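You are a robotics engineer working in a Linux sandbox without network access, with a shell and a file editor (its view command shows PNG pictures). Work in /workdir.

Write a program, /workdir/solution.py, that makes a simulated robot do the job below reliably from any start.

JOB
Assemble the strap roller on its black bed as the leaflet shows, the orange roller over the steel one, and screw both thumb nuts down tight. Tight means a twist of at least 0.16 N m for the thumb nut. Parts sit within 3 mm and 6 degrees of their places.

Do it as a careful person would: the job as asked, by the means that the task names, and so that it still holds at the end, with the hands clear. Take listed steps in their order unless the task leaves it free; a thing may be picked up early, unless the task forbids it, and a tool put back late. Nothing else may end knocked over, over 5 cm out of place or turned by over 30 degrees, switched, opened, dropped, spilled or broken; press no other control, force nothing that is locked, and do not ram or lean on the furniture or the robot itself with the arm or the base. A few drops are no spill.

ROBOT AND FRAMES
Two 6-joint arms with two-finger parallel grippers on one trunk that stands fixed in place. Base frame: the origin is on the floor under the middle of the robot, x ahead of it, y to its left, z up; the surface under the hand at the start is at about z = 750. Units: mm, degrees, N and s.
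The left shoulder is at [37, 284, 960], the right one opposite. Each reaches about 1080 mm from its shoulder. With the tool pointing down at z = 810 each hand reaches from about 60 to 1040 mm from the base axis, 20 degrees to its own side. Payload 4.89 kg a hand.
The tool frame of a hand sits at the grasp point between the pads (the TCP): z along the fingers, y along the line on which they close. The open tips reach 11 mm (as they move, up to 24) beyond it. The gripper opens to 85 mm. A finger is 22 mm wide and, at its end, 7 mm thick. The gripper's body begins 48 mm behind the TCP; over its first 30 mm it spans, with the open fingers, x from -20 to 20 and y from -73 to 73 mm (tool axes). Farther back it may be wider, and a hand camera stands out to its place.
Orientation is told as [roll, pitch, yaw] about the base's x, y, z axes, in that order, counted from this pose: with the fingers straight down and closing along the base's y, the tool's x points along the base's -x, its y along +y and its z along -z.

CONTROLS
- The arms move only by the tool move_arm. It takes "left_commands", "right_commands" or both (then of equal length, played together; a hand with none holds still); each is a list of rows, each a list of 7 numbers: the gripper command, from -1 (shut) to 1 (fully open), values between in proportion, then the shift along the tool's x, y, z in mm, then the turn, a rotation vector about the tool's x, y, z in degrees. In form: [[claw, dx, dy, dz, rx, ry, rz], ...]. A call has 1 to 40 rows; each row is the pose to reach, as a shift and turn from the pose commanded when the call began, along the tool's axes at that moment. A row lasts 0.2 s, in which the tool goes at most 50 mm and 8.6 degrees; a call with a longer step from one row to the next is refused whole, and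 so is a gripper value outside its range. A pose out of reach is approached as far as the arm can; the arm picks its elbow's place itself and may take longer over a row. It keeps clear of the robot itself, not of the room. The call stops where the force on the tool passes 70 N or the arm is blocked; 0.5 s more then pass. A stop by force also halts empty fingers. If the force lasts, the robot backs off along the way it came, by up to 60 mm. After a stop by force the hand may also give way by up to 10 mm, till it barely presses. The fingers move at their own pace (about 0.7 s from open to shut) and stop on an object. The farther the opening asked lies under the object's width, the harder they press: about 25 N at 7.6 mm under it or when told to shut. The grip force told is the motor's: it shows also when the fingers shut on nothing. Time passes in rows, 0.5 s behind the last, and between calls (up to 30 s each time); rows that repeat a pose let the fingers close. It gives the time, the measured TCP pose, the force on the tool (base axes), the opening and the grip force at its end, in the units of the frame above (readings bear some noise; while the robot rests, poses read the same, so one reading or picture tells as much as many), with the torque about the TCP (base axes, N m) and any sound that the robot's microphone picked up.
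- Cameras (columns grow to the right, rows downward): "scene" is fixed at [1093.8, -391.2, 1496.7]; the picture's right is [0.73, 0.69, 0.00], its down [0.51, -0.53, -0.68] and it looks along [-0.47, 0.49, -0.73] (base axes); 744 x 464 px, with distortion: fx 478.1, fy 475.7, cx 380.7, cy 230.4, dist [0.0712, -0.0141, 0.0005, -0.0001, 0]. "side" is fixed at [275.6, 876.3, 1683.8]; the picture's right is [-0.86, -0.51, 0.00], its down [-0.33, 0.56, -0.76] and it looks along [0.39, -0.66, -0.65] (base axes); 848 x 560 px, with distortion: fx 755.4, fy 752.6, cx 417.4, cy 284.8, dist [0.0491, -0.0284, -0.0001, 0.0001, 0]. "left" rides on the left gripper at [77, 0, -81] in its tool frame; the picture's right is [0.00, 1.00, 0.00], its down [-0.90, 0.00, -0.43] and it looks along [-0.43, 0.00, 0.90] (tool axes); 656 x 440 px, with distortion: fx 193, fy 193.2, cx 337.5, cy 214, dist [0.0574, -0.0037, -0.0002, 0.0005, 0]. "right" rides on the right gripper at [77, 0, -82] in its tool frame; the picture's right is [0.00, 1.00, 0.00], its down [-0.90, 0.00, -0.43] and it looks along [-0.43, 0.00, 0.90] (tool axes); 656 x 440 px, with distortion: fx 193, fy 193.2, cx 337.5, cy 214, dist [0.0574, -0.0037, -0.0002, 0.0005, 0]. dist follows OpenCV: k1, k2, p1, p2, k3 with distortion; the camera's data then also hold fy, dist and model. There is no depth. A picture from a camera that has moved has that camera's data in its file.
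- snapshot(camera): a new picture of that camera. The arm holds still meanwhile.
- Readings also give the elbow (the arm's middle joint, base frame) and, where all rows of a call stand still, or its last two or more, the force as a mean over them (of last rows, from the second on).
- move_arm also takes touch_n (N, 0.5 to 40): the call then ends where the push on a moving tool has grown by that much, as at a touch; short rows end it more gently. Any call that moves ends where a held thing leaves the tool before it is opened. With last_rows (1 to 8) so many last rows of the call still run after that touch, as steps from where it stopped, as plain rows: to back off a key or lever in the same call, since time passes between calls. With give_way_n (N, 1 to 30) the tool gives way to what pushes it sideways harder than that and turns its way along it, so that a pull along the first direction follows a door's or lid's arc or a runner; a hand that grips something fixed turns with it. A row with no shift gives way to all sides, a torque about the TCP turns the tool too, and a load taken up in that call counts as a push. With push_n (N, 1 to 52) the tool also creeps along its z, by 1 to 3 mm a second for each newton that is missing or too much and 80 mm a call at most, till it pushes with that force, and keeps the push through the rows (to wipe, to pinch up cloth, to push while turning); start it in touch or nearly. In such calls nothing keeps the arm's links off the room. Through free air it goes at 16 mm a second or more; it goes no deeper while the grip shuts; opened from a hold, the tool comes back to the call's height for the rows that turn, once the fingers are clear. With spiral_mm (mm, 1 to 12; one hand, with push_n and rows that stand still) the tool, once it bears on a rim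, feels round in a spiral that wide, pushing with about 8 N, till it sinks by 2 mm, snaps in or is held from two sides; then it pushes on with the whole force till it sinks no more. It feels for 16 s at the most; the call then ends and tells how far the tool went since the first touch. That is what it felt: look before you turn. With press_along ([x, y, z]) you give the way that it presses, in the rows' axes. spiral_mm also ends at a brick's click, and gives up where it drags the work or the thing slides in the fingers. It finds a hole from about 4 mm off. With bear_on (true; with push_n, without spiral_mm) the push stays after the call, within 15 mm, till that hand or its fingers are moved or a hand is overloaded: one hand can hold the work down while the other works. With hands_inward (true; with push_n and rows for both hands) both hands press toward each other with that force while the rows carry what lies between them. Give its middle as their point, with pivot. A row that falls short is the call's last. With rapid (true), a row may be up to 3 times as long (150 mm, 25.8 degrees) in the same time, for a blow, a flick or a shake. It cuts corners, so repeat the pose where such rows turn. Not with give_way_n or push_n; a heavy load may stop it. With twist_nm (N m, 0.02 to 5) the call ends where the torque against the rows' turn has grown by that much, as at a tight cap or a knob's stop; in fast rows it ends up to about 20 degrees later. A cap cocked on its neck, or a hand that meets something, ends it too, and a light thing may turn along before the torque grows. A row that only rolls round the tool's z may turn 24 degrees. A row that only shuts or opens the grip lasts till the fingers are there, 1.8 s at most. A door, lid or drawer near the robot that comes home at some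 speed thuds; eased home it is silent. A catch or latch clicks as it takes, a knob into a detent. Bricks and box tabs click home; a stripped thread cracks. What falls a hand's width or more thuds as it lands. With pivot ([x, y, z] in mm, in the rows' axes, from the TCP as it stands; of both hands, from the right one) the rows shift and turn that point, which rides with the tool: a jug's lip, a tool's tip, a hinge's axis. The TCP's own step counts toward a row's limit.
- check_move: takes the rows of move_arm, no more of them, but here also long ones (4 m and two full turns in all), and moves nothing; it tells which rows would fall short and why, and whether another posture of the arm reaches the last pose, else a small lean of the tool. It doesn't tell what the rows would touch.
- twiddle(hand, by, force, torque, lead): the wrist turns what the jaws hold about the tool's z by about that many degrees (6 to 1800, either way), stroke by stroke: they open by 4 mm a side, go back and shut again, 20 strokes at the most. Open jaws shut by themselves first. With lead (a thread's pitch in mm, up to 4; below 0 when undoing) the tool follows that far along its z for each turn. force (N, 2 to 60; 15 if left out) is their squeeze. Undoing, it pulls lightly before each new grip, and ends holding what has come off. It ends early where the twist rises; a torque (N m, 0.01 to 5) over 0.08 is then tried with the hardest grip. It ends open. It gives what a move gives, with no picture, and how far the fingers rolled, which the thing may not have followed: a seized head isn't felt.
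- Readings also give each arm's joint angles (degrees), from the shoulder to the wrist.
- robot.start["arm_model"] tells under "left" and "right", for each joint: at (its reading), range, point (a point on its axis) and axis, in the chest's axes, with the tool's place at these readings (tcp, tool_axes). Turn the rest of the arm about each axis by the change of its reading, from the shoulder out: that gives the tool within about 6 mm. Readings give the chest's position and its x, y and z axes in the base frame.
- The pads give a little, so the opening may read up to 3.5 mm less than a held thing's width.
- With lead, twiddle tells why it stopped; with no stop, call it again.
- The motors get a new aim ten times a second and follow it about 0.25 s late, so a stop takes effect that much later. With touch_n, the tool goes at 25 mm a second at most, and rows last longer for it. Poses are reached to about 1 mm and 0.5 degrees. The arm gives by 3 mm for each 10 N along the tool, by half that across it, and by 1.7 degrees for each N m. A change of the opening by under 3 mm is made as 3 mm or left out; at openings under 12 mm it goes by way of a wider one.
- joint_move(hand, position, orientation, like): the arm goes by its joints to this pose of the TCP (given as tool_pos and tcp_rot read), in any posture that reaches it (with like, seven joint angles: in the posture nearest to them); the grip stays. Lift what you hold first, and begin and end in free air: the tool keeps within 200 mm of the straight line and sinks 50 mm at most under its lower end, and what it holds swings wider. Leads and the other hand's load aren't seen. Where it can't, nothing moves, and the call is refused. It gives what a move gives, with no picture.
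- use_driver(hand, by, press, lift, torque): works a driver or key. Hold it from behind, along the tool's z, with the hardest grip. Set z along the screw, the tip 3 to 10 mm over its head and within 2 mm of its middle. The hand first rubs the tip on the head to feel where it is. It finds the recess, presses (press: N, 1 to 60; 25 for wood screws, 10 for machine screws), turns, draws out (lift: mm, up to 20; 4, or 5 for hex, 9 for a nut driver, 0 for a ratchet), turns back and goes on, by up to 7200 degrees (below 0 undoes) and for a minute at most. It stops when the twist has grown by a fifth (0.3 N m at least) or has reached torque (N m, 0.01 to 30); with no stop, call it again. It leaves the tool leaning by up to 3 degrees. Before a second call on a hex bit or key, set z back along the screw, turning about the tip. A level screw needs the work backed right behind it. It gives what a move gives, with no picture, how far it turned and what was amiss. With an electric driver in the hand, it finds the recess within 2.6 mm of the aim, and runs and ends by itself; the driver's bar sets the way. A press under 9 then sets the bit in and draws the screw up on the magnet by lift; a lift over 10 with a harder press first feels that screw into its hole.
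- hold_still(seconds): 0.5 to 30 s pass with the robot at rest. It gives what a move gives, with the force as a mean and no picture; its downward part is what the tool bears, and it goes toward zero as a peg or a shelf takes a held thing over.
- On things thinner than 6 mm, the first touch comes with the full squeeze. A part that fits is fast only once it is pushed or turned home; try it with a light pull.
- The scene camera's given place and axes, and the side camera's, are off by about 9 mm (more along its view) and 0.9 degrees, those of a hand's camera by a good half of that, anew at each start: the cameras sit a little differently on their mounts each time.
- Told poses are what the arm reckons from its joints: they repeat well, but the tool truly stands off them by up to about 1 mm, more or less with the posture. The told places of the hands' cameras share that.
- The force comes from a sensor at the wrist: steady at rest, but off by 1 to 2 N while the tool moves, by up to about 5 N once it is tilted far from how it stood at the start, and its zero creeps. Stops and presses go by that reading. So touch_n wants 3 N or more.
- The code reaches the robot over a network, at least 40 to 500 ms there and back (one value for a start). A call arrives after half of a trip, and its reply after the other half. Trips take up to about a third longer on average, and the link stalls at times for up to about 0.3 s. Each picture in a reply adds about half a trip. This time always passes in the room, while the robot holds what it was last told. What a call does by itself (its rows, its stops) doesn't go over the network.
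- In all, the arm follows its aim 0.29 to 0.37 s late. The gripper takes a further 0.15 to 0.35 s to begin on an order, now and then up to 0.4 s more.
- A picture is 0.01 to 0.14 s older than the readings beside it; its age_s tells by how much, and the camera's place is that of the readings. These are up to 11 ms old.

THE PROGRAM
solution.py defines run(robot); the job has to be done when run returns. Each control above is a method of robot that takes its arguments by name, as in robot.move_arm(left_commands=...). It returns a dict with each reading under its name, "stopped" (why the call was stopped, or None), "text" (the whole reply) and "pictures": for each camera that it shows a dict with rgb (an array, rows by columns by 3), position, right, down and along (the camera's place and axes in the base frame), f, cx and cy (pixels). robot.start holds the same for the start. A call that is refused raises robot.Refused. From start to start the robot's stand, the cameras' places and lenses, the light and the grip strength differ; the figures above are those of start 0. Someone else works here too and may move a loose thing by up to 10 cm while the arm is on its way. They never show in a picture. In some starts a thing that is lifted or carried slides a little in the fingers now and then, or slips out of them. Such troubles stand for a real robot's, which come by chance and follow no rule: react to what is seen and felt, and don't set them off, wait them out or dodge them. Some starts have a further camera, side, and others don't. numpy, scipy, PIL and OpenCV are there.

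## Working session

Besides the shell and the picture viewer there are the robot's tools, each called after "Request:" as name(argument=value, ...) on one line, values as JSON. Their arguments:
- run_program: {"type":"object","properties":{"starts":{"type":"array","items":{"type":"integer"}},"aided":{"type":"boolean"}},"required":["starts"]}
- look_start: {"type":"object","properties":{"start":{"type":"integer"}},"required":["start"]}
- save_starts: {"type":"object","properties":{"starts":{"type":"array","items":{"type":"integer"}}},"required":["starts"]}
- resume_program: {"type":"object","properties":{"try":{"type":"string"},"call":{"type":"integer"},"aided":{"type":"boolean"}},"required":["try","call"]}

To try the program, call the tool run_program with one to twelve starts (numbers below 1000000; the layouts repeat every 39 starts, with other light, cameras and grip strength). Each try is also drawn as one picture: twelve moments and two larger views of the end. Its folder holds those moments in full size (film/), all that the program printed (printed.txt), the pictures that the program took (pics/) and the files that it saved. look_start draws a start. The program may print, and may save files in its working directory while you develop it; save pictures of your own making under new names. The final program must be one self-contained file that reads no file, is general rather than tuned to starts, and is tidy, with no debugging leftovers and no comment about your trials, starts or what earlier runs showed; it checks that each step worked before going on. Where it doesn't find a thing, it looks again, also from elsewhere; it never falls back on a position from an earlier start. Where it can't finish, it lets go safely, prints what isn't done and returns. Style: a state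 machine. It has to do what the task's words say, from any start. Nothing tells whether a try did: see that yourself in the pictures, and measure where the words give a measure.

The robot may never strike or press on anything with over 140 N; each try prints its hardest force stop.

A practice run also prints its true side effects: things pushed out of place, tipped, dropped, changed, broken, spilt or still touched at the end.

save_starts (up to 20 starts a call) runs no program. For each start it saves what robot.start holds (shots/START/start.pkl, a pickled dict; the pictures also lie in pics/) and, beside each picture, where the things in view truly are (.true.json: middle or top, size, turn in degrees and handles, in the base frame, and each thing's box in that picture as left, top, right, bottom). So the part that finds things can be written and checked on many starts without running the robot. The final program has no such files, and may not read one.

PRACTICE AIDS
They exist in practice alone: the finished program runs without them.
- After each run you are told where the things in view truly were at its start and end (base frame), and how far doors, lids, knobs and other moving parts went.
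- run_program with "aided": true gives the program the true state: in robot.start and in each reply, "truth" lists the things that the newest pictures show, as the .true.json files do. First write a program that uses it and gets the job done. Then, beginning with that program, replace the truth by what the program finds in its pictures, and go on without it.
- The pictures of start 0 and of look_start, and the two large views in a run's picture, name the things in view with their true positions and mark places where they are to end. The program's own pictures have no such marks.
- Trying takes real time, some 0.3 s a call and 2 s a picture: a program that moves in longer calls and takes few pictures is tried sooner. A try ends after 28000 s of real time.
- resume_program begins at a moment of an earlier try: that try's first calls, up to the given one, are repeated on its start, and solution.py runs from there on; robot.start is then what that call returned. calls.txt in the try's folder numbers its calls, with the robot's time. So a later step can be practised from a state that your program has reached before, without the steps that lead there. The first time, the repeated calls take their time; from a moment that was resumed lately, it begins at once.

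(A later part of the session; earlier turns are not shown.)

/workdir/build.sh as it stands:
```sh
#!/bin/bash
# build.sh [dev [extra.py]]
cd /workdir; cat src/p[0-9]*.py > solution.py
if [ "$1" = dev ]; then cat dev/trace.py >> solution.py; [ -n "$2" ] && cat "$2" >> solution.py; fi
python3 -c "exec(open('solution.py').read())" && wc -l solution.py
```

```bash
cd /workdir && cat src/p4_hand.py src/p6_room.py
```

```text
# ---------------------------------------------------------------- moving

REACH_MARGIN = 4.0
WRIST_LIMIT = 166.0
LEAN_LIMIT = 65.0


class Trouble(Exception):
    """A step did not go as planned."""


def shifted(place, shift):
    place = place.copy()
    place[..., :3, 3] += shift
    return place


def raised(place, height):
    return shifted(place, np.multiply.outer(height, Z))


def backed(tool, distance):
    return tool @ pose(-distance * Z)


def lean_of(place, up=1):
    """The angle between a pose's z and the vertical."""
    return np.degrees(np.arccos(np.clip(up * place[..., 2, 2], -1, 1)))


class Hand:
    """One arm: its geometry, its camera's mount and its commands."""

    def __init__(self, robot, name):
        self.robot, self.name = robot, name
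        self.side = 1 if name == "left" else -1
        model, chest = robot.start["arm_model"][name], np.array(robot.start["chest position"])
        self.shoulder = chest + model["point"][0]
        self.read(robot.start)
        self.aim, self.asked = self.tool, FULL_OPENING
        self.told_mount = inverse(self.tool) @ camera_pose(robot.start["pictures"][name])
        self.mount_error = np.zeros(6)
        self.held = None

    @property
    def mount(self):
        return self.told_mount @ nudged(np.eye(4), self.mount_error)

    @property
    def downward(self):
        return (-self.aim[2, :3]).tolist()

    def read(self, reply):
        turn = Rotation.from_euler("xyz", reply[self.name + "_tcp_rot"], degrees=True).as_matrix()
        self.tool = pose(reply[self.name + "_tool_pos"], turn @ DOWN)
        self.opening = reply[self.name + "_opening"]
        self.force = np.array(reply[self.name + "_wrist_force"])
        self.torque = np.array(reply[self.name + "_ft_torque"])
        self.reply = reply

    def wrist(self, tool):
        """Where the hand's and the forearm's ends of the wrist are, and the arm's sideways axis."""
        near = tool[..., :3, 3] - HAND_LENGTH * tool[..., :3, 2]
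        x, y, _ = np.moveaxis(near - self.shoulder, -1, 0)
        heading = np.arctan2(y, x) + self.side * np.arcsin(np.minimum(1.0, SIDE_OFFSET / np.hypot(x, y)))
        sideways = np.stack([-np.sin(heading), np.cos(heading), 0 * heading], -1)
        return near, near - WRIST_OFFSET * unit(np.cross(tool[..., :3, 2], sideways)), sideways

    def reach(self, tool):
        """How much farther the arm could stretch at this pose, and how far its last joint is turned."""
        near, far, sideways = self.wrist(tool)
        span = far - self.shoulder
        stretch = np.sqrt((span ** 2).sum(-1) - (span * sideways).sum(-1) ** 2)
        x, y = (((far - near) * tool[..., :3, k]).sum(-1) for k in (0, 1))
        return UPPER_ARM + FOREARM - stretch, np.degrees(np.arctan2(y, x))

    def reaches(self, tool, margin=REACH_MARGIN):
        spare, roll = self.reach(tool)
        return (spare >= margin) & (np.abs(roll) <= WRIST_LIMIT) & (lean_of(tool, -1) < LEAN_LIMIT)

    def inward(self, tool):
        return unit((self.shoulder - self.wrist(tool)[1]) * [1, 1, 0])

    def within_reach(self, tool):
        """The pose, drawn toward the shoulder as far as the arm's length demands."""
        for _ in range(3):
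            tool = shifted(tool, self.inward(tool) * max(0.0, REACH_MARGIN - self.reach(tool)[0]))
        return tool

    def body(self, tool, opening):
        """The gripper, and where it leans far also the wrist."""
        gripper = hand_body(round(opening)).at(tool)
        if lean_of(tool, -1) < 20:
            return gripper
        near, far, sideways = self.wrist(tool)
        ahead = unit(near - far)
        return Boxes.join([gripper, Boxes([beam(near, far, sideways, 45, 45), beam(
            far - 55 * self.side * sideways, far + 180 * self.side * sideways, ahead, 50, 50)])])

    def between(self, start, goal):
        """The poses along a straight move as a function, its length and its angle. The wrist keeps to its limits."""
        swings, spins = [], []
        for tool in (start, goal):
            axis = np.cross(-Z, tool[:3, 2])
            swings.append(unit(axis) * lean_of(tool, -1))
            upright = about(swings[-1], -1) @ tool[:3, :3] @ DOWN
            spins.append(np.degrees(np.arctan2(upright[1, 0], upright[0, 0])))
        rolled = self.reach(goal)[1] - self.reach(start)[1]
        spins[1] += 360 * np.round((rolled - spins[1] + spins[0]) / 360)

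        def at(share):
            swing, spin, place = ((1 - share) * a + share * b for a, b in (swings, spins, (start[:3, 3], goal[:3, 3])))
            return pose(place, about(swing, 1) @ about(Z, spin) @ DOWN)

        angle = np.hypot(np.linalg.norm(swings[1] - swings[0]), spins[1] - spins[0])
        return at, np.linalg.norm(goal[:3, 3] - start[:3, 3]), angle

    def rows(self, tools):
        """The poses as commands, with turns that run on past a half turn."""
        rows, before = [], np.zeros(3)
        for tool in tools:
            step = inverse(self.aim) @ tool
            turn = np.degrees(rotvec(step[:3, :3]))
            before = turn - 360 * unit(turn) * (np.linalg.norm(turn - before) > 180)
            rows.append(np.r_[2 * self.asked / FULL_OPENING - 1, step[:3, 3], before].tolist())
        return rows

    def play(self, tools, opening=None, **options):
        """Runs the poses as rows, and returns why the move was stopped, if it was."""
        self.asked = self.asked if opening is None else min(max(opening, 0.0), FULL_OPENING)
        for first in range(0, len(tools), 40):
            chunk = tools[first:first + 40]
            self.read(self.robot.move_arm(**{self.name + "_commands": self.rows(chunk)}, **options))
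            stopped = self.reply["stopped"]
            self.aim = self.tool if "push_n" in options else self.aim_after([self.aim, *chunk], stopped)
            self.check_grip()
            if stopped:
                return stopped
        return None

    def aim_after(self, way, stopped):
        """The pose that stands commanded after a move along the way."""
        if stopped and "on the row's line" in stopped:
            line = [nudged(a, share * difference(b, a))
                    for a, b in zip(way, way[1:]) for share in np.linspace(0, 1, 20)]
            return min(line, key=lambda tool: np.linalg.norm(difference(tool, self.tool) * [1, 1, 1, 60, 60, 60]))
        lag = difference(self.tool, way[-1])
        astray = np.linalg.norm(lag[:3]) > 1.2 + 0.35 * np.linalg.norm(self.force) or np.linalg.norm(lag[3:]) > 0.02
        return self.tool if stopped or astray else way[-1]

    def check_grip(self):
        left = "left the tool" in (self.reply["stopped"] or "")
        if self.held and (left or self.opening < min(jaw.width for jaw in self.held.kind.jaws) - 4):
            self.held.go_missing()
            raise Trouble("the part has left the fingers")

    def follow(self, way, step=None, opening=None, **options):
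        """Moves through the poses in straight lines, by a step in each row, and slower at the ends and corners."""
        way, step = [self.aim, *way], step or (22.0 if self.held else 42.0)
        legs = [self.between(start, goal) for start, goal in zip(way, way[1:])]
        marks = np.cumsum([0] + [max(length / step, angle / 6.8, 1e-3) for _, length, angle in legs])
        headings = unit(np.diff([tool[:3, 3] for tool in way], axis=0))
        corners = marks[np.r_[True, (headings[1:] * headings[:-1]).sum(1) < 0.6, True]]
        tools, done = [], 0.0
        while done < marks[-1]:
            done = min(marks[-1], done + min(1.0, max(0.35, 6 / step) + 0.5 * np.abs(corners - done).min()))
            leg = np.searchsorted(marks, done) - 1
            tools.append(legs[leg][0]((done - marks[leg]) / (marks[leg + 1] - marks[leg])))
        return self.play(tools, opening, **options)

    def settle(self, goal):
        """Goes to a pose nearby, and makes up for what a load or friction holds the arm back."""
        self.follow([goal], 8.0)
        error = difference(goal, self.tool)
        if np.linalg.norm(error[:3]) > 0.7:
            self.play([nudged(self.aim, error)] * 2)

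    def roll(self, angle, step, advance=0.0, **options):
        """Turns the hand about its own axis, and advances along it."""
        shares = np.linspace(0, 1, 1 + int(np.ceil(abs(angle) / step + 1e-6)))[1:]
        return self.play([self.aim @ pose(share * advance * Z, about(Z, share * angle)) for share in shares], **options)

    def tighten(self, angle, torque):
        """Screws in what is between the fingers, by the angle at most, and tells whether it took the torque."""
        self.read(self.robot.twiddle(hand=self.name, by=angle, lead=PITCH, torque=torque))
        self.aim, self.asked = self.tool, self.opening
        return "rose to the torque asked" in (self.reply["stopped"] or "")

    def set_fingers(self, opening):
        self.play([self.aim] * 2, opening)

    def rest(self):
        self.read(self.robot.hold_still(seconds=0.5))
        self.check_grip()

    def look(self):
        self.rest()
        return View(self, self.robot.snapshot(camera=self.name)["pictures"][self.name])


# ---------------------------------------------------------------- the workplace

BED_SPREAD = np.array([8, 8, 1.0, 0.001, 0.001, 0.05])
SLIDING = np.array([3, 3, 0.15, 0.001, 0.001, 0.03])
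IN_ITS_SEAT = np.array([0.4, 0.4, 0.2, 0.004, 0.004, 0.02])
IN_THE_FINGERS = np.array([0.8, 0.7, 1.5, 0.008, 0.03, 0.015])


def heading_of(place):
    return np.degrees(np.arctan2(place[1, 0], place[0, 0]))


class Room:
    """What is known of the workplace, and the ways to find out more."""

    def __init__(self, robot):
        self.hands = [Hand(robot, "left"), Hand(robot, "right")]
        self.bed, self.board = Thing(BED), Thing(BOARD)
        self.parts = [Thing(step.kind) for step in dict.fromkeys(STEPS)]
        self.things = [self.bed, self.board, *self.parts]
        self.level = TABLE_Z + BOARD_THICK

    def obstacles(self, but=None):
        return bodies(thing for thing in self.things if thing is not but)

    def unexplored(self):
        """The obstacles, and a layer over the whole workplace in which a missing part may stand."""
        layer = Boxes([block((-400, 400), (-700, 500), (-BOARD_THICK, 75))])
        return Boxes.join([self.obstacles()] + ([] if self.board.pose is None else [layer.at(self.board.pose)]))

    def go(self, hand, goal, opening=None, obstacles=None):
        obstacles = self.obstacles() if obstacles is None else obstacles
        if hand.follow(plan_route(hand, goal, max(hand.opening, opening or 0), obstacles), opening=opening):
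            raise Trouble(f"the {hand.name} hand was stopped on its way")

    def park(self, hand):
        place = pose([430, 380 * hand.side, 1100], DOWN)
        if np.linalg.norm(hand.tool[:3, 3] - place[:3, 3]) > 30:
            self.go(hand, place, obstacles=self.unexplored())

    def travel(self, hand, goal, opening=None, obstacles=None):
        self.park(self.hands[hand is self.hands[0]])
        self.go(hand, goal, opening, obstacles)

    def hand_for(self, point):
        return max(self.hands, key=lambda hand: (hand.held is not None, hand.reach(pose(point, DOWN))[0]))

    def view_of(self, hand, point, distance, heading=0.0, tilt=0.0):
        goal = vantage(hand, point, distance, heading, tilt, self.unexplored())
        if goal is None:
            raise Trouble("there is no place to look from")
        self.travel(hand, goal, None if hand.held else FULL_OPENING, self.unexplored())
        return hand.look()

    def levelled(self, place):
        return pose([*place[:2, 3], self.level], about(Z, heading_of(place)))

    def bed_in(self, view, spots, headings):
        places = candidates(BED, [view], [], spots, [(about(Z, heading), 0 * Z) for heading in headings], 5)
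        return best_pose(self.bed, places, [view], self.things, ON_A_SURFACE * [1, 1, 10, 1, 1, 1])

    def find_bed(self):
        """Looks from above at one stretch of the table after the other, until the bed shows clearly."""
        for (x, y), spread in zip(((600, 80), (600, -120), (620, 260), (520, 0)), (30, 30, 30, 180)):
            hand = self.hand_for([x, y, self.level])
            self.travel(hand, pose([x, y, self.level + 270], about(Y, -15) @ DOWN))
            spots = grid((x + 20, x + 420), (y - 300, y + 300), 4) + self.level * Z
            score, place = self.bed_in(hand.look(), spots, np.arange(-spread, spread, 3))
            if score > SURE:
                self.bed.pose = self.levelled(place)
                return
        raise Trouble("the bed is not in sight")

    def calibrate(self):
        """Looks at the bed from all sides, and finds its pose and the cameras' mounts that agree with all views."""
        views, self.board.pose = [], self.bed.pose
        for hand in self.hands:
            matched = 0
            for heading, tilt in ((0, 25), (90, 0), (0, -8), (-90, 0), (45, 15), (-45, 15), (110, 10), (-110, 10)):
                view = self.view_of(hand, apply(self.bed.pose, [0, 0, 45]), 240, heading, tilt)
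                spots = apply(self.bed.pose, grid((-24, 24), (-24, 24), 2))
                score, place = self.bed_in(view, spots, heading_of(self.bed.pose) + np.arange(-3, 4))
                if score > SURE:
                    view.fix = difference(self.bed.pose @ inverse(place) @ view.tool, view.told)
                    views.append(view)
                    matched += 1
                    fit(views, self.things, {self.bed: BED_SPREAD}, FINE[:3], calibrate=True)
                if matched == 4:
                    break
            else:
                raise Trouble(f"the {hand.name} camera does not show the bed well enough")
        self.board.pose = self.bed.pose
        fit(views, self.things, {self.bed: BED_SPREAD, self.board: BED_SPREAD}, calibrate=True)
        return views

    def spots(self, xs, ys):
        """Places in a range of the board's frame, each on the surface that lies there: bed, board or table."""
        local = grid(xs, ys, 2.5)
        local[:, 2] = np.where(within(local, BOARD_X, BOARD_Y), 0, -BOARD_THICK)
        spots = apply(self.board.pose, local)
        spots[within(apply(inverse(self.bed.pose), spots), BED_X, BED_Y), 2] += BED_TOP
        return spots

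    def at_rest(self, part, views, spots, rests):
        """The best pose, with its evidence, in which a missing part may rest flat on one of the spots."""
        known = [t for t in self.things if t.pose is not None and t.holder is None and t is not self.board]
        places = candidates(part.kind, views, known, spots, resting_turns(part.kind, rests, self.board.pose), 10)
        places = [place for place in places if part.kind.shape.body.at(place).gap(bodies(known), 1.0) > -4]
        return best_pose(part, places, views, self.things, ON_A_SURFACE)

    def at_a_slant(self, part, views, xs, ys):
        """The same at any slant and height in a range of the board's frame, where it touches something."""
        known = [t for t in self.things if t.pose is not None and t.holder is None]
        spots = np.concatenate([grid(xs, ys, 4) + height * Z for height in range(-20, 180, 4)])
        places = SlantSearch(part.kind, views, known).climb(apply(self.board.pose, spots))
        places = [place for place in places if -5 < part.kind.shape.body.at(place).gap(bodies(known)) < 6]
        return best_pose(part, distinct(part.kind, places, 10, 4.0), views, self.things, ANY_WAY / 3)

    def locate(self, part, views, point, reach, guesses):
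        """The best pose of a missing part around a point, with its evidence. Plain poses are preferred."""
        xs, ys = ((middle - reach, middle + reach) for middle in apply(inverse(self.board.pose), point)[:2])
        plain = max(self.at_rest(part, views, self.spots(xs, ys), part.kind.rests),
                    best_pose(part, guesses, views, self.things, ANY_WAY / 3), key=lambda result: result[0])
        slanting = self.at_a_slant(part, views, xs, ys)
        return slanting if slanting[0] > plain[0] + 0.05 else plain

    def find_parts(self, views):
        """Looks along the board, finds the parts on it, and refines the calibration with them."""
        scans = []
        for y in np.linspace(BOARD_Y[1] - 60, BOARD_Y[0] + 60, 5):
            point = apply(self.board.pose, [0, y, 10])
            scans.append(self.view_of(self.hand_for(point), point, 230))
        spots = self.spots(BOARD_X, BOARD_Y)
        for part in sorted(self.parts, key=lambda part: part.kind.colour == "grey"):
            score, place = self.at_rest(part, scans, spots, part.kind.rests[:1])
            part.pose = place if score > part.kind.sure else None
        free = {part: ON_A_SURFACE for part in self.parts if part.pose is not None}
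        fit(views + scans, self.things, {self.bed: BED_SPREAD / 3, self.board: BED_SPREAD / 3, **free}, calibrate=True)
        self.level = self.board.pose[2, 3]

    def track_bed(self, view):
        """Follows the bed, which is loose, in a new picture, and tells whether it shows there."""
        score, place = best_pose(self.bed, [self.levelled(self.bed.pose)], [view], self.things, SLIDING)
        for reach, step, turn in ((20, 2, 8), (120, 3, 40)):
            if score < SURE:
                spots = apply(self.levelled(self.bed.pose), grid((-reach, reach), (-reach, reach), step))
                _, place = self.bed_in(view, spots, heading_of(self.bed.pose) + np.arange(-turn, turn + 1, 2))
                if place is not None:
                    score, place = best_pose(self.bed, [self.levelled(place)], [view], self.things, SLIDING)
        if score > SURE:
            self.bed.pose = place
        return score > SURE

    def look_for_bed(self, hand):
        """Follows the bed from higher up and from other sides."""
        point = apply(self.bed.pose, [0, 0, 45])
        if not any(self.track_bed(self.view_of(hand, point, 320, heading)) for heading in (0, 70, -70)):
            raise Trouble("the bed is not where it was")

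    def confirm(self, part, view, spread=ON_A_SURFACE, margin=0.0):
        """Refines a part's pose in a new picture; where it does not show there, it counts as missing."""
        places = [part.pose @ pose(turn=about(Z, spin)) for spin in ((0, 10, 20) if part.kind is NUT else (0,))]
        score, place = best_pose(part, places, [view], self.things, spread)
        if score > part.kind.sure + margin:
            part.pose = place
        elif not part.vouched:
            part.go_missing()

    def review(self, view):
        """Loose parts that a picture should show clearly, and does not, count as missing. Tells whether any do."""
        loose = [part for part in self.parts if part.pose is not None and part.step is None and not part.vouched]
        gone = [part for part in loose if np.linalg.norm(part.pose[:3, 3] - view.camera[:3, 3]) < 260
                and view.showing(part, self.things)[1] > 0.8
                and best_pose(part, [part.pose], [view], self.things, ON_A_SURFACE / 3)[0] < ABSENT]
        for part in gone:
            part.go_missing()
        return bool(gone)

    def search(self, part, guesses):
        """Looks for a missing part, first around where it was, then along the board and the table."""
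        last = self.bed.pose if part.last_seen is None else part.last_seen
        was_at_rest = part.last_seen is not None and part.kind.shape.body.at(last).gap(self.obstacles()) < 3
        if was_at_rest and self.look_closer(part, last, 45, [], guesses):
            return True
        x, y, _ = apply(inverse(self.board.pose), last[:3, 3])
        others = sorted(product((0, -150), range(250, -551, -160)), key=lambda c: np.hypot(c[0] - x, c[1] - y) - c[0])
        for x, y in [(np.clip(x, -200, 40), y), *others]:
            point = apply(self.board.pose, [x, y, 10])
            hand = self.hand_for(point)
            views = [self.view_of(hand, point, 250, heading, tilt) for heading, tilt in ((-70, 0), (0, 20), (70, 0))]
            score, place = self.locate(part, views, point, 130, guesses)
            if score > LIKELY and self.look_closer(part, place, 25, views, guesses):
                return True
        return False

    def look_closer(self, part, place, reach, views, guesses):
        """Looks from near by and from several sides at where a missing part may be, and tells whether it is found."""
        point, hand = place[:3, 3], self.hand_for(place[:3, 3])
        obstacles = Boxes.join([self.unexplored(), part.kind.shape.body.at(place)])
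        for heading, tilt in ((100, 10), (0, 20), (-100, 10)):
            goal = vantage(hand, point, 170, heading, tilt, obstacles)
            if goal is not None:
                self.travel(hand, goal, FULL_OPENING, obstacles)
                views = [*views, hand.look()]
        score, place = self.locate(part, views, point, reach, guesses) if len(views) > 1 else (0.0, None)
        if score > part.kind.sure:
            part.pose = place
            part.vouched = part.last_seen is not None and mismatch(part.kind, place, part.last_seen) < 4
        return part.pose is not None

    def measure_held(self, view):
        """Finds how the part sits in the fingers, where it may have slid down or swung, and tells whether it shows."""
        part, tool = view.hand.held, view.tool
        expected, pads = part.place(tool), apply(tool, (tip_length(view.opening) - 8) * Z)
        spots = np.array([pads + x * tool[:3, 0] - z * Z for x in range(-3, 4) for z in np.arange(-4, 26.1)])
        swings = [about(tool[:3, 1], angle) for angle in range(-60, 61, 3)]
        turns = [(swing @ expected[:3, :3], swing @ (expected[:3, 3] - pads)) for swing in swings]
        places = [inverse(tool) @ place for place in candidates(part.kind, [view], [], spots, turns, 3)]
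        score, place = best_pose(part, [part.pose], [view], self.things, IN_THE_FINGERS)
        other_score, other = best_pose(part, places, [view], self.things, IN_THE_FINGERS)
        if other_score > score + (0.06 if score < SURE + 0.05 else 0.3):
            score, place = other_score, other
        if score > LIKELY:
            part.pose = place
        return score > LIKELY
```

```bash
cd /workdir && cat src/p5_plan.py
```

```text
# ---------------------------------------------------------------- planning

APPROACH = 55.0      # the fingers come and go along this much of the tool's axis
LIFT = 25.0          # a part leaves its rest, and comes to it, along this much of the vertical
SLACK = 5.0          # the fingers open at least this much wider than a part
LEAST_GAP = 0.3
RELAY_COST = 6.0
TIPPING_COST = 18.0


@dataclass(eq=False)
class Transfer:
    """One pick and place. The grip is the tool's pose in the part's frame; the target is its seat or a rest."""
    hand: Hand
    grip: np.ndarray
    width: float
    source: np.ndarray
    target: np.ndarray
    to_seat: bool
    cost: float


def corners_of(body):
    return (body.middle[:, None] + (SIGNS * body.half[:, None]) @ body.axes.transpose(0, 2, 1)).reshape(-1, 3)


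def grip_at(jaw, angle, sign, tip):
    """The tool's pose in the part's frame, leaning about the closing axis, with the middle of the tips at a point."""
    z = about(jaw.axis, angle) @ (X if jaw.axis[2] else -Z)
    return pose(tip - z * tip_length(jaw.width), np.column_stack([np.cross(sign * jaw.axis, z), sign * jaw.axis, z]))


def preferred_tips(kind, jaw):
    """(lean, point of the tips, cost) of the grips that serve to mount a part."""
    angles = [angle for angle in (*np.arange(-180, 180, 7.5), -3, 3) if abs(angle) <= kind.swing]
    for angle, (i, point), (j, past) in product(angles, enumerate(jaw.points), enumerate(jaw.passes)):
        tip = point + past * grip_at(jaw, angle, 1, 0)[:3, 2]
        yield angle, tip, 1.2 * kind.jaws.index(jaw) + 0.8 * ((i + 1) // 2 + j)


def makeshift_tips(kind, jaw):
    """The same of all further grips that get enough of the faces between the pads to move a part that lies badly."""
    middle, _, half = jaw.between
    half = half * (1 - jaw.axis)
    face = middle + half * np.array(list(product(np.linspace(-0.9, 0.9, 10), repeat=3)))
    area, stride = 4 * half[half > 0].prod(), max(4.5, half.max() / 3.5)
    for angle in range(-180, 180, 15) if kind.swing == 180 else ():
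        x, _, z = grip_at(jaw, angle, 1, 0)[:3, :3].T
        for aside, depth in product(np.arange(-3, 4) * stride, (5, 9, 14, 22)):
            under = np.abs(face @ x - middle @ x - aside) < 11
            tip = (face[under] @ z).min(initial=99) + depth
            held = face[under & (face @ z < tip)]
            if area * len(held) / len(face) > min(110, 0.45 * area):
                lever = np.linalg.norm((held.mean(0) - kind.shape.core) * (1 - jaw.axis))
                cost = 3 + (lever / 15) ** 2 + 150 * len(face) / area / len(held)
                yield angle, x * (middle @ x + aside) + z * tip, cost


@lru_cache(maxsize=None)
def grips_for(kind, tips):
    """Ways to hold a part: (tool's pose in the part's frame, width, cost)."""
    grips = []
    for jaw in kind.jaws:
        for angle, tip, cost in tips(kind, jaw):
            tools = [grip_at(jaw, angle, sign, tip) for sign in (1, -1)]
            grips += [(tool, jaw.width, cost) for tool in tools
                      if hand_body(jaw.width + 4).at(tool).gap(kind.shape.body, 2.0) > 1]
    return grips


def way_out(hand, tool):
    return [hand.within_reach(backed(tool, distance)) for distance in (APPROACH / 2, APPROACH)]


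def clearance(hand, tool, width, lift, obstacles, slack=SLACK):
    """The least room around the hand as it comes and goes, with and without the part. Room below counts for more."""
    gap = hand.body(raised(tool, 1.5), width + slack).gap(obstacles, 10.0)
    if gap < LEAST_GAP:
        return gap
    stations = [*((raised(tool, height), width) for height in np.linspace(0, lift, 3)),
                *((place, width + slack) for place in way_out(hand, tool))]
    return min(gap, *(hand.body(raised(place, 1.5), opening).gap(obstacles, 10.0) for place, opening in stations))


def tightness_cost(gap):
    return np.where(gap < LEAST_GAP, np.inf, 3.0 * ramp(gap, 9, 1) ** 2 + 4.0 * ramp(gap, 2, 0))


def posture_costs(hand, places, lifts, tools, rows, columns):
    """What grips at places, both given by their numbers, cost the arm in lean, turn and stretch."""
    costs = np.full(len(rows), np.inf)
    upright = -(places[rows, 2, :3] * tools[columns, :3, 2]).sum(1) > np.cos(np.radians(LEAN_LIMIT))
    poses = places[rows[upright]] @ tools[columns[upright]]
    spare, roll = hand.reach(poses)
    spare = np.minimum(spare, hand.reach(raised(poses, lifts[rows[upright]]))[0])
    cost = (lean_of(poses, -1) / 22) ** 2 + (roll / 120) ** 2 + 1.5 * ramp(spare, 30, 0) ** 2
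    costs[upright] = np.where((spare < REACH_MARGIN) | (np.abs(roll) > WRIST_LIMIT - 8), np.inf, cost)
    return costs


def rising_above(level, obstacles):
    tall = corners_of(obstacles)[:, 2].reshape(-1, 8).max(1) > level + 2
    return Boxes.of(obstacles.middle[tall], obstacles.axes[tall], obstacles.half[tall])


def free_spots(board, obstacles, near):
    """A few spots of the board with room around them, near the given points; the best comes first."""
    spots = apply(board, grid(np.add(BOARD_X, (25, -25)), np.add(BOARD_Y, (25, -25)), 12))
    above = rising_above(board[2, 3], obstacles)
    room = np.array([Boxes([(spot + 30 * Z, LEVEL, (0, 0, 30))]).gap(above, 50.0) for spot in spots])
    merit = room - 0.06 * sum(np.linalg.norm(spots - point, axis=1) for point in near) - 0.1 * spots[:, 0]
    taken = []
    for spot in spots[np.argsort(-merit)]:
        if len(taken) < 6 and all(np.linalg.norm(spot - other) > 40 for other in taken):
            taken.append(spot)
    return taken


def resting_places(kind, ways, spots, board, obstacles):
    """Poses in which a part has room to be set down on spots of the board, in one of the given ways."""
    places, above = [], rising_above(board[2, 3], obstacles)
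    for spot, (turn, height, _), heading in product(spots, ways, range(0, 360, 30)):
        place = pose(spot + height * Z, about(Z, heading) @ board[:3, :3] @ turn)
        body = kind.shape.body.at(place)
        corners = apply(inverse(board), corners_of(body))
        if within(corners, BOARD_X, BOARD_Y).all() and corners[:, 2].min() < 1 and body.gap(above, 10.0) > 8:
            places.append(place)
    return places


def cheapest_chain(costs, first, sources, rests, ends):
    """The cheapest (place, grip) pairs that lead from a source over up to two rests to an end, and their cost."""
    reached = first if first is not None else costs[sources].min(0)
    history, best = [], (np.inf, 0, 0)
    for relays in range(3 if len(rests) else 1):
        total = reached + costs[ends].min(0)
        best = min(best, (total.min(), relays, total.argmin()))
        if relays == 2 or not len(rests) or best[0] < reached.min() + RELAY_COST:
            break
        put = reached + costs[rests]
        taken = put.min(1)[:, None] + costs[rests] + RELAY_COST
        history.append((put.argmin(1), taken.argmin(0)))
        reached = taken.min(0)
    cost, relays, grip = best
    chain = [(ends[costs[ends, grip].argmin()], grip)]
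    for put_with, taken_from in reversed(history[:relays]):
        rest = taken_from[grip]
        chain += [(rests[rest], grip), (rests[rest], put_with[rest])]
        grip = put_with[rest]
    if first is None:
        chain.append((sources[costs[sources, grip].argmin()], grip))
    return cost, chain[::-1]


def floor_costs(kind, places, grips):
    """What it costs the hand to keep off the surface on which the part rests, at each place with each grip."""
    outlines = np.array([apply(tool, corners_of(hand_body(width + SLACK))) for _, tool, width, _ in grips], np.float32)
    ups, which = np.unique(places[:, 2, :3].round(2), axis=0, return_inverse=True)
    gaps = [(outlines @ up.astype(np.float32)).min(1) - (kind.shape.points @ up).min() + 1.5 for up in ups]
    return tightness_cost(np.reshape(gaps, (len(ups), len(grips))))[which.ravel()]


def best_transfer(part, step, seat, hands, obstacles, lift, stops=(), slants=()):
    """The first transfer of the best way to the part's seat, by way of the given stops or of tipping it at a slant."""
    kind, place = part.kind, part.place()
    alike = [pose(turn=turn) for turn in kind.alike]
    groups = [[place @ turn for turn in alike], stops, slants, [seat @ turn for turn in alike]]
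    places = np.array([p for group in groups for p in group])
    sources, rests, brinks, seats = np.split(np.arange(len(places)), np.cumsum([len(group) for group in groups])[:3])
    ends = np.r_[brinks, seats]
    lifts = np.repeat([lift, LIFT, LIFT, step.entry + 8], [len(group) for group in groups])
    grips = [(hand, *grip) for hand in hands for grip in grips_for(kind, preferred_tips)]
    if part.holder:
        grips.insert(0, (part.holder, inverse(part.pose), round(part.holder.opening), 0.0))
    mounting = len(grips)
    grips += [(hand, *grip) for hand in hands if stops for grip in grips_for(kind, makeshift_tips)]
    tools = np.array([tool for _, tool, _, _ in grips])
    floor = np.zeros((len(places), len(grips)), np.float32)
    floor[seats, mounting:] = np.inf
    for group in (rests, brinks):
        floor[group] = floor_costs(kind, places[group], grips)
    costs = np.zeros_like(floor) + np.float32([cost / 2 for *_, cost in grips])
    for hand in hands:
        wanted = np.isfinite(floor) & np.array([grip[0] is hand for grip in grips])
        costs[wanted] += posture_costs(hand, places, lifts, tools, *np.nonzero(wanted))
    costs[brinks] += TIPPING_COST
    if kind is NUT:
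        leans = lean_of(seat @ tools, -1)
        costs[seats] += np.where(leans < 5, leans, np.inf)
    first = np.r_[0.0, np.full(len(grips) - 1, np.inf)] if part.holder else None
    total, checked = costs + floor, np.zeros(costs.shape, bool)
    for batch in range(400):
        cost, chain = cheapest_chain(total, first, sources, rests, ends)
        if cost == np.inf:
            break
        if all(checked[link] for link in chain):
            hand, tool, width, _ = grips[chain[0][1]]
            source, target = (place, chain[0][0]) if part.holder else (places[chain[0][0]], chain[1][0])
            return Transfer(hand, tool, width, source, places[target], target in seats, cost)
        for link in [link for link in chain if not checked[link]]:
            rows = next((group for group in (sources, brinks, seats) if link[0] in group), np.array(link[:1]))
            waiting = np.where(checked[rows], np.inf, total[rows])
            count = min(batch, np.isfinite(waiting).sum())
            cheapest = np.unravel_index(np.argsort(waiting, None)[:count], waiting.shape)
            for row, column in {link, *zip(rows[cheapest[0]], cheapest[1])}:
                hand, tool, width, _ = grips[column]
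                gap = clearance(hand, places[row] @ tool, width, lifts[row], obstacles)
                total[row, column], checked[row, column] = costs[row, column] + tightness_cost(gap), True
    return None


def plan_transfer(part, step, seat, hands, board, obstacles, lift=LIFT):
    """How to move a part that lies or is held: to its seat, or to a rest for a new grip. None if there is no way."""
    direct = best_transfer(part, step, seat, hands, obstacles, lift)
    if direct and direct.cost < RELAY_COST + 2:
        return direct
    kind, spots = part.kind, free_spots(board, obstacles, (part.place()[:3, 3], seat[:3, 3]))
    stops, slants = (resting_places(kind, ways, spots, board, obstacles) for ways in (kind.rests, kind.brinks))
    return best_transfer(part, step, seat, hands, obstacles, lift, stops, slants) or direct


def roomy_shifts(part, board, obstacles):
    """Level shifts that gain a part room and do not take it over the board's edge; the best comes first."""
    points, middle = apply(part.place(), 0.9 * part.kind.shape.points[::4]), part.place()[:3, 3]
    around = rising_above(points[:, 2].min() + 2, obstacles)

    def merit(shift):
        stations = np.linspace(0 * shift, shift, 2 + int(np.linalg.norm(shift) / 8))
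        rooms = around.distance((points + stations[:, None]).reshape(-1, 3)).reshape(len(stations), -1)
        on_board = within(apply(inverse(board), [middle, middle + shift + 10 * unit(shift)]), BOARD_X, BOARD_Y)
        clashes = (rooms == 0).sum(1)
        return (np.minimum(rooms[-1], 35).mean() - 0.025 * np.linalg.norm(shift) - 0.01 * shift[0]
                - 3 * (clashes.max() - clashes[0]) - 20 * (on_board[0] and not on_board[1]))

    shifts = [length * about(Z, angle) @ X for length in (30, 60, 100, 150, 200, 250) for angle in range(0, 360, 15)]
    return sorted(shifts, key=merit, reverse=True)


def plan_drag(part, hands, board, obstacles):
    """A hand, a pose of its shut fingers on top of a part, and a shift that gains the part room. None if no way."""
    place, shape = part.place(), part.kind.shape
    for shift, lean, ahead in product(roomy_shifts(part, board, obstacles)[:6], range(0, 45, 10), (0, 0.85)):
        eye = apply(place, ahead * np.sign(place[:3, 1] @ shift) * shape.points[:, 1].max() * Y) + 200 * Z
        top = eye - shape.body.at(place).first_hit(eye, [eye - Z]).clip(0, 200)[0] * Z
        sides, headings = range(0, 360 if lean else 1, 45), (0, 45, -45, 90, -90, 135, -135)
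        for aside, side, heading, hand in product((0 * X, X, -X, Y, -Y), sides, headings, hands):
            turn = about(about(Z, side) @ X, lean) @ about(Z, heading) @ DOWN
            tool = pose(top + 6 * aside - tip_length(0) * turn[:, 2], turn)
            way = np.array([shifted(tool, share * shift + height * Z)
                            for height in (3, LIFT) for share in np.linspace(0, 1, 6)])
            if hand.reaches(way).all() and all(hand.body(station, 0).gap(obstacles, 5.0) > 2 for station in way):
                return hand, tool, shift
    return None


def hump(values):
    """The least profile above the values that rises once and falls once, a little wider than they are."""
    wide = np.maximum.reduce([values, np.r_[values[1:], values[-1]], np.r_[values[0], values[:-1]]])
    return np.minimum(np.maximum.accumulate(wide), np.maximum.accumulate(wide[::-1])[::-1])


def plan_route(hand, goal, opening, obstacles):
    """Poses that lead to the goal over the obstacles and within reach; a part in the fingers stays low."""
    start, part = hand.aim, hand.held
    at, length, angle = hand.between(start, goal)
    line = np.array([at(share) for share in np.linspace(0, 1, 2 + int(max(length / 15, angle / 8)))])
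    inward = hand.inward(line)
    lowest = min(start[2, 3], goal[2, 3])
    heights = np.full(len(line), lowest) if part else line[:, 2, 3].copy()
    draws, room = np.zeros(len(line)), 12.0 if part else 18.0

    def station_at(k, height, draw):
        return shifted(line[k], (height - line[k, 2, 3]) * Z + draw * inward[k])

    @lru_cache(maxsize=None)
    def fault(k, height, draw):
        """How much higher, and how much nearer to the shoulder, a station has to be."""
        tool = station_at(k, height, draw)
        if hand.reach(tool)[0] < REACH_MARGIN - 0.5:
            return 0.0, 6.0
        body = Boxes.join([hand.body(tool, opening)] + ([part.kind.shape.body.at(part.place(tool))] if part else []))
        return 8.0 * (body.gap(obstacles, room) < room), 0.0

    for _ in range(80):
        way = list(zip(range(len(line)), hump(heights), hump(draws)))
        faults = np.array([fault(*station) for station in way])
        if not faults.any():
            return [station_at(*station) for station in way] + [goal]
        heights = np.where(faults[:, 0], hump(heights) + faults[:, 0], heights)
        draws = np.where(faults[:, 1], hump(draws) + faults[:, 1], draws)
    raise Trouble("no free way leads there")


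def vantage(hand, point, distance, heading, tilt, obstacles):
    """A free pose, as near to the wish as the arm allows, from which the hand's camera sees the point; or None."""
    axis = np.cross(unit((point - hand.shoulder) * [1, 1, 0]), Z)
    for lean, farther in sorted(product(range(0, 50, 4), range(0, 160, 20)), key=lambda wish: wish[0] * 4 + wish[1]):
        turn = about(axis, lean) @ about(Z, heading) @ about(Y, -tilt) @ DOWN
        tool = pose(point - turn @ apply(hand.mount, (distance + farther) * unit([0, -0.12, 1])), turn)
        if hand.reaches(tool, 10.0) and hand.body(tool, FULL_OPENING).gap(obstacles) > 22:
            return tool
    return None
```

```bash
cd /workdir && ./build.sh && cp solution.py final_v1.py && grep -n -E "open\(|truth|pickle|imwrite|log" solution.py | head; awk 'length>120' solution.py | wc -l
```

```text
2039 solution.py
0
```

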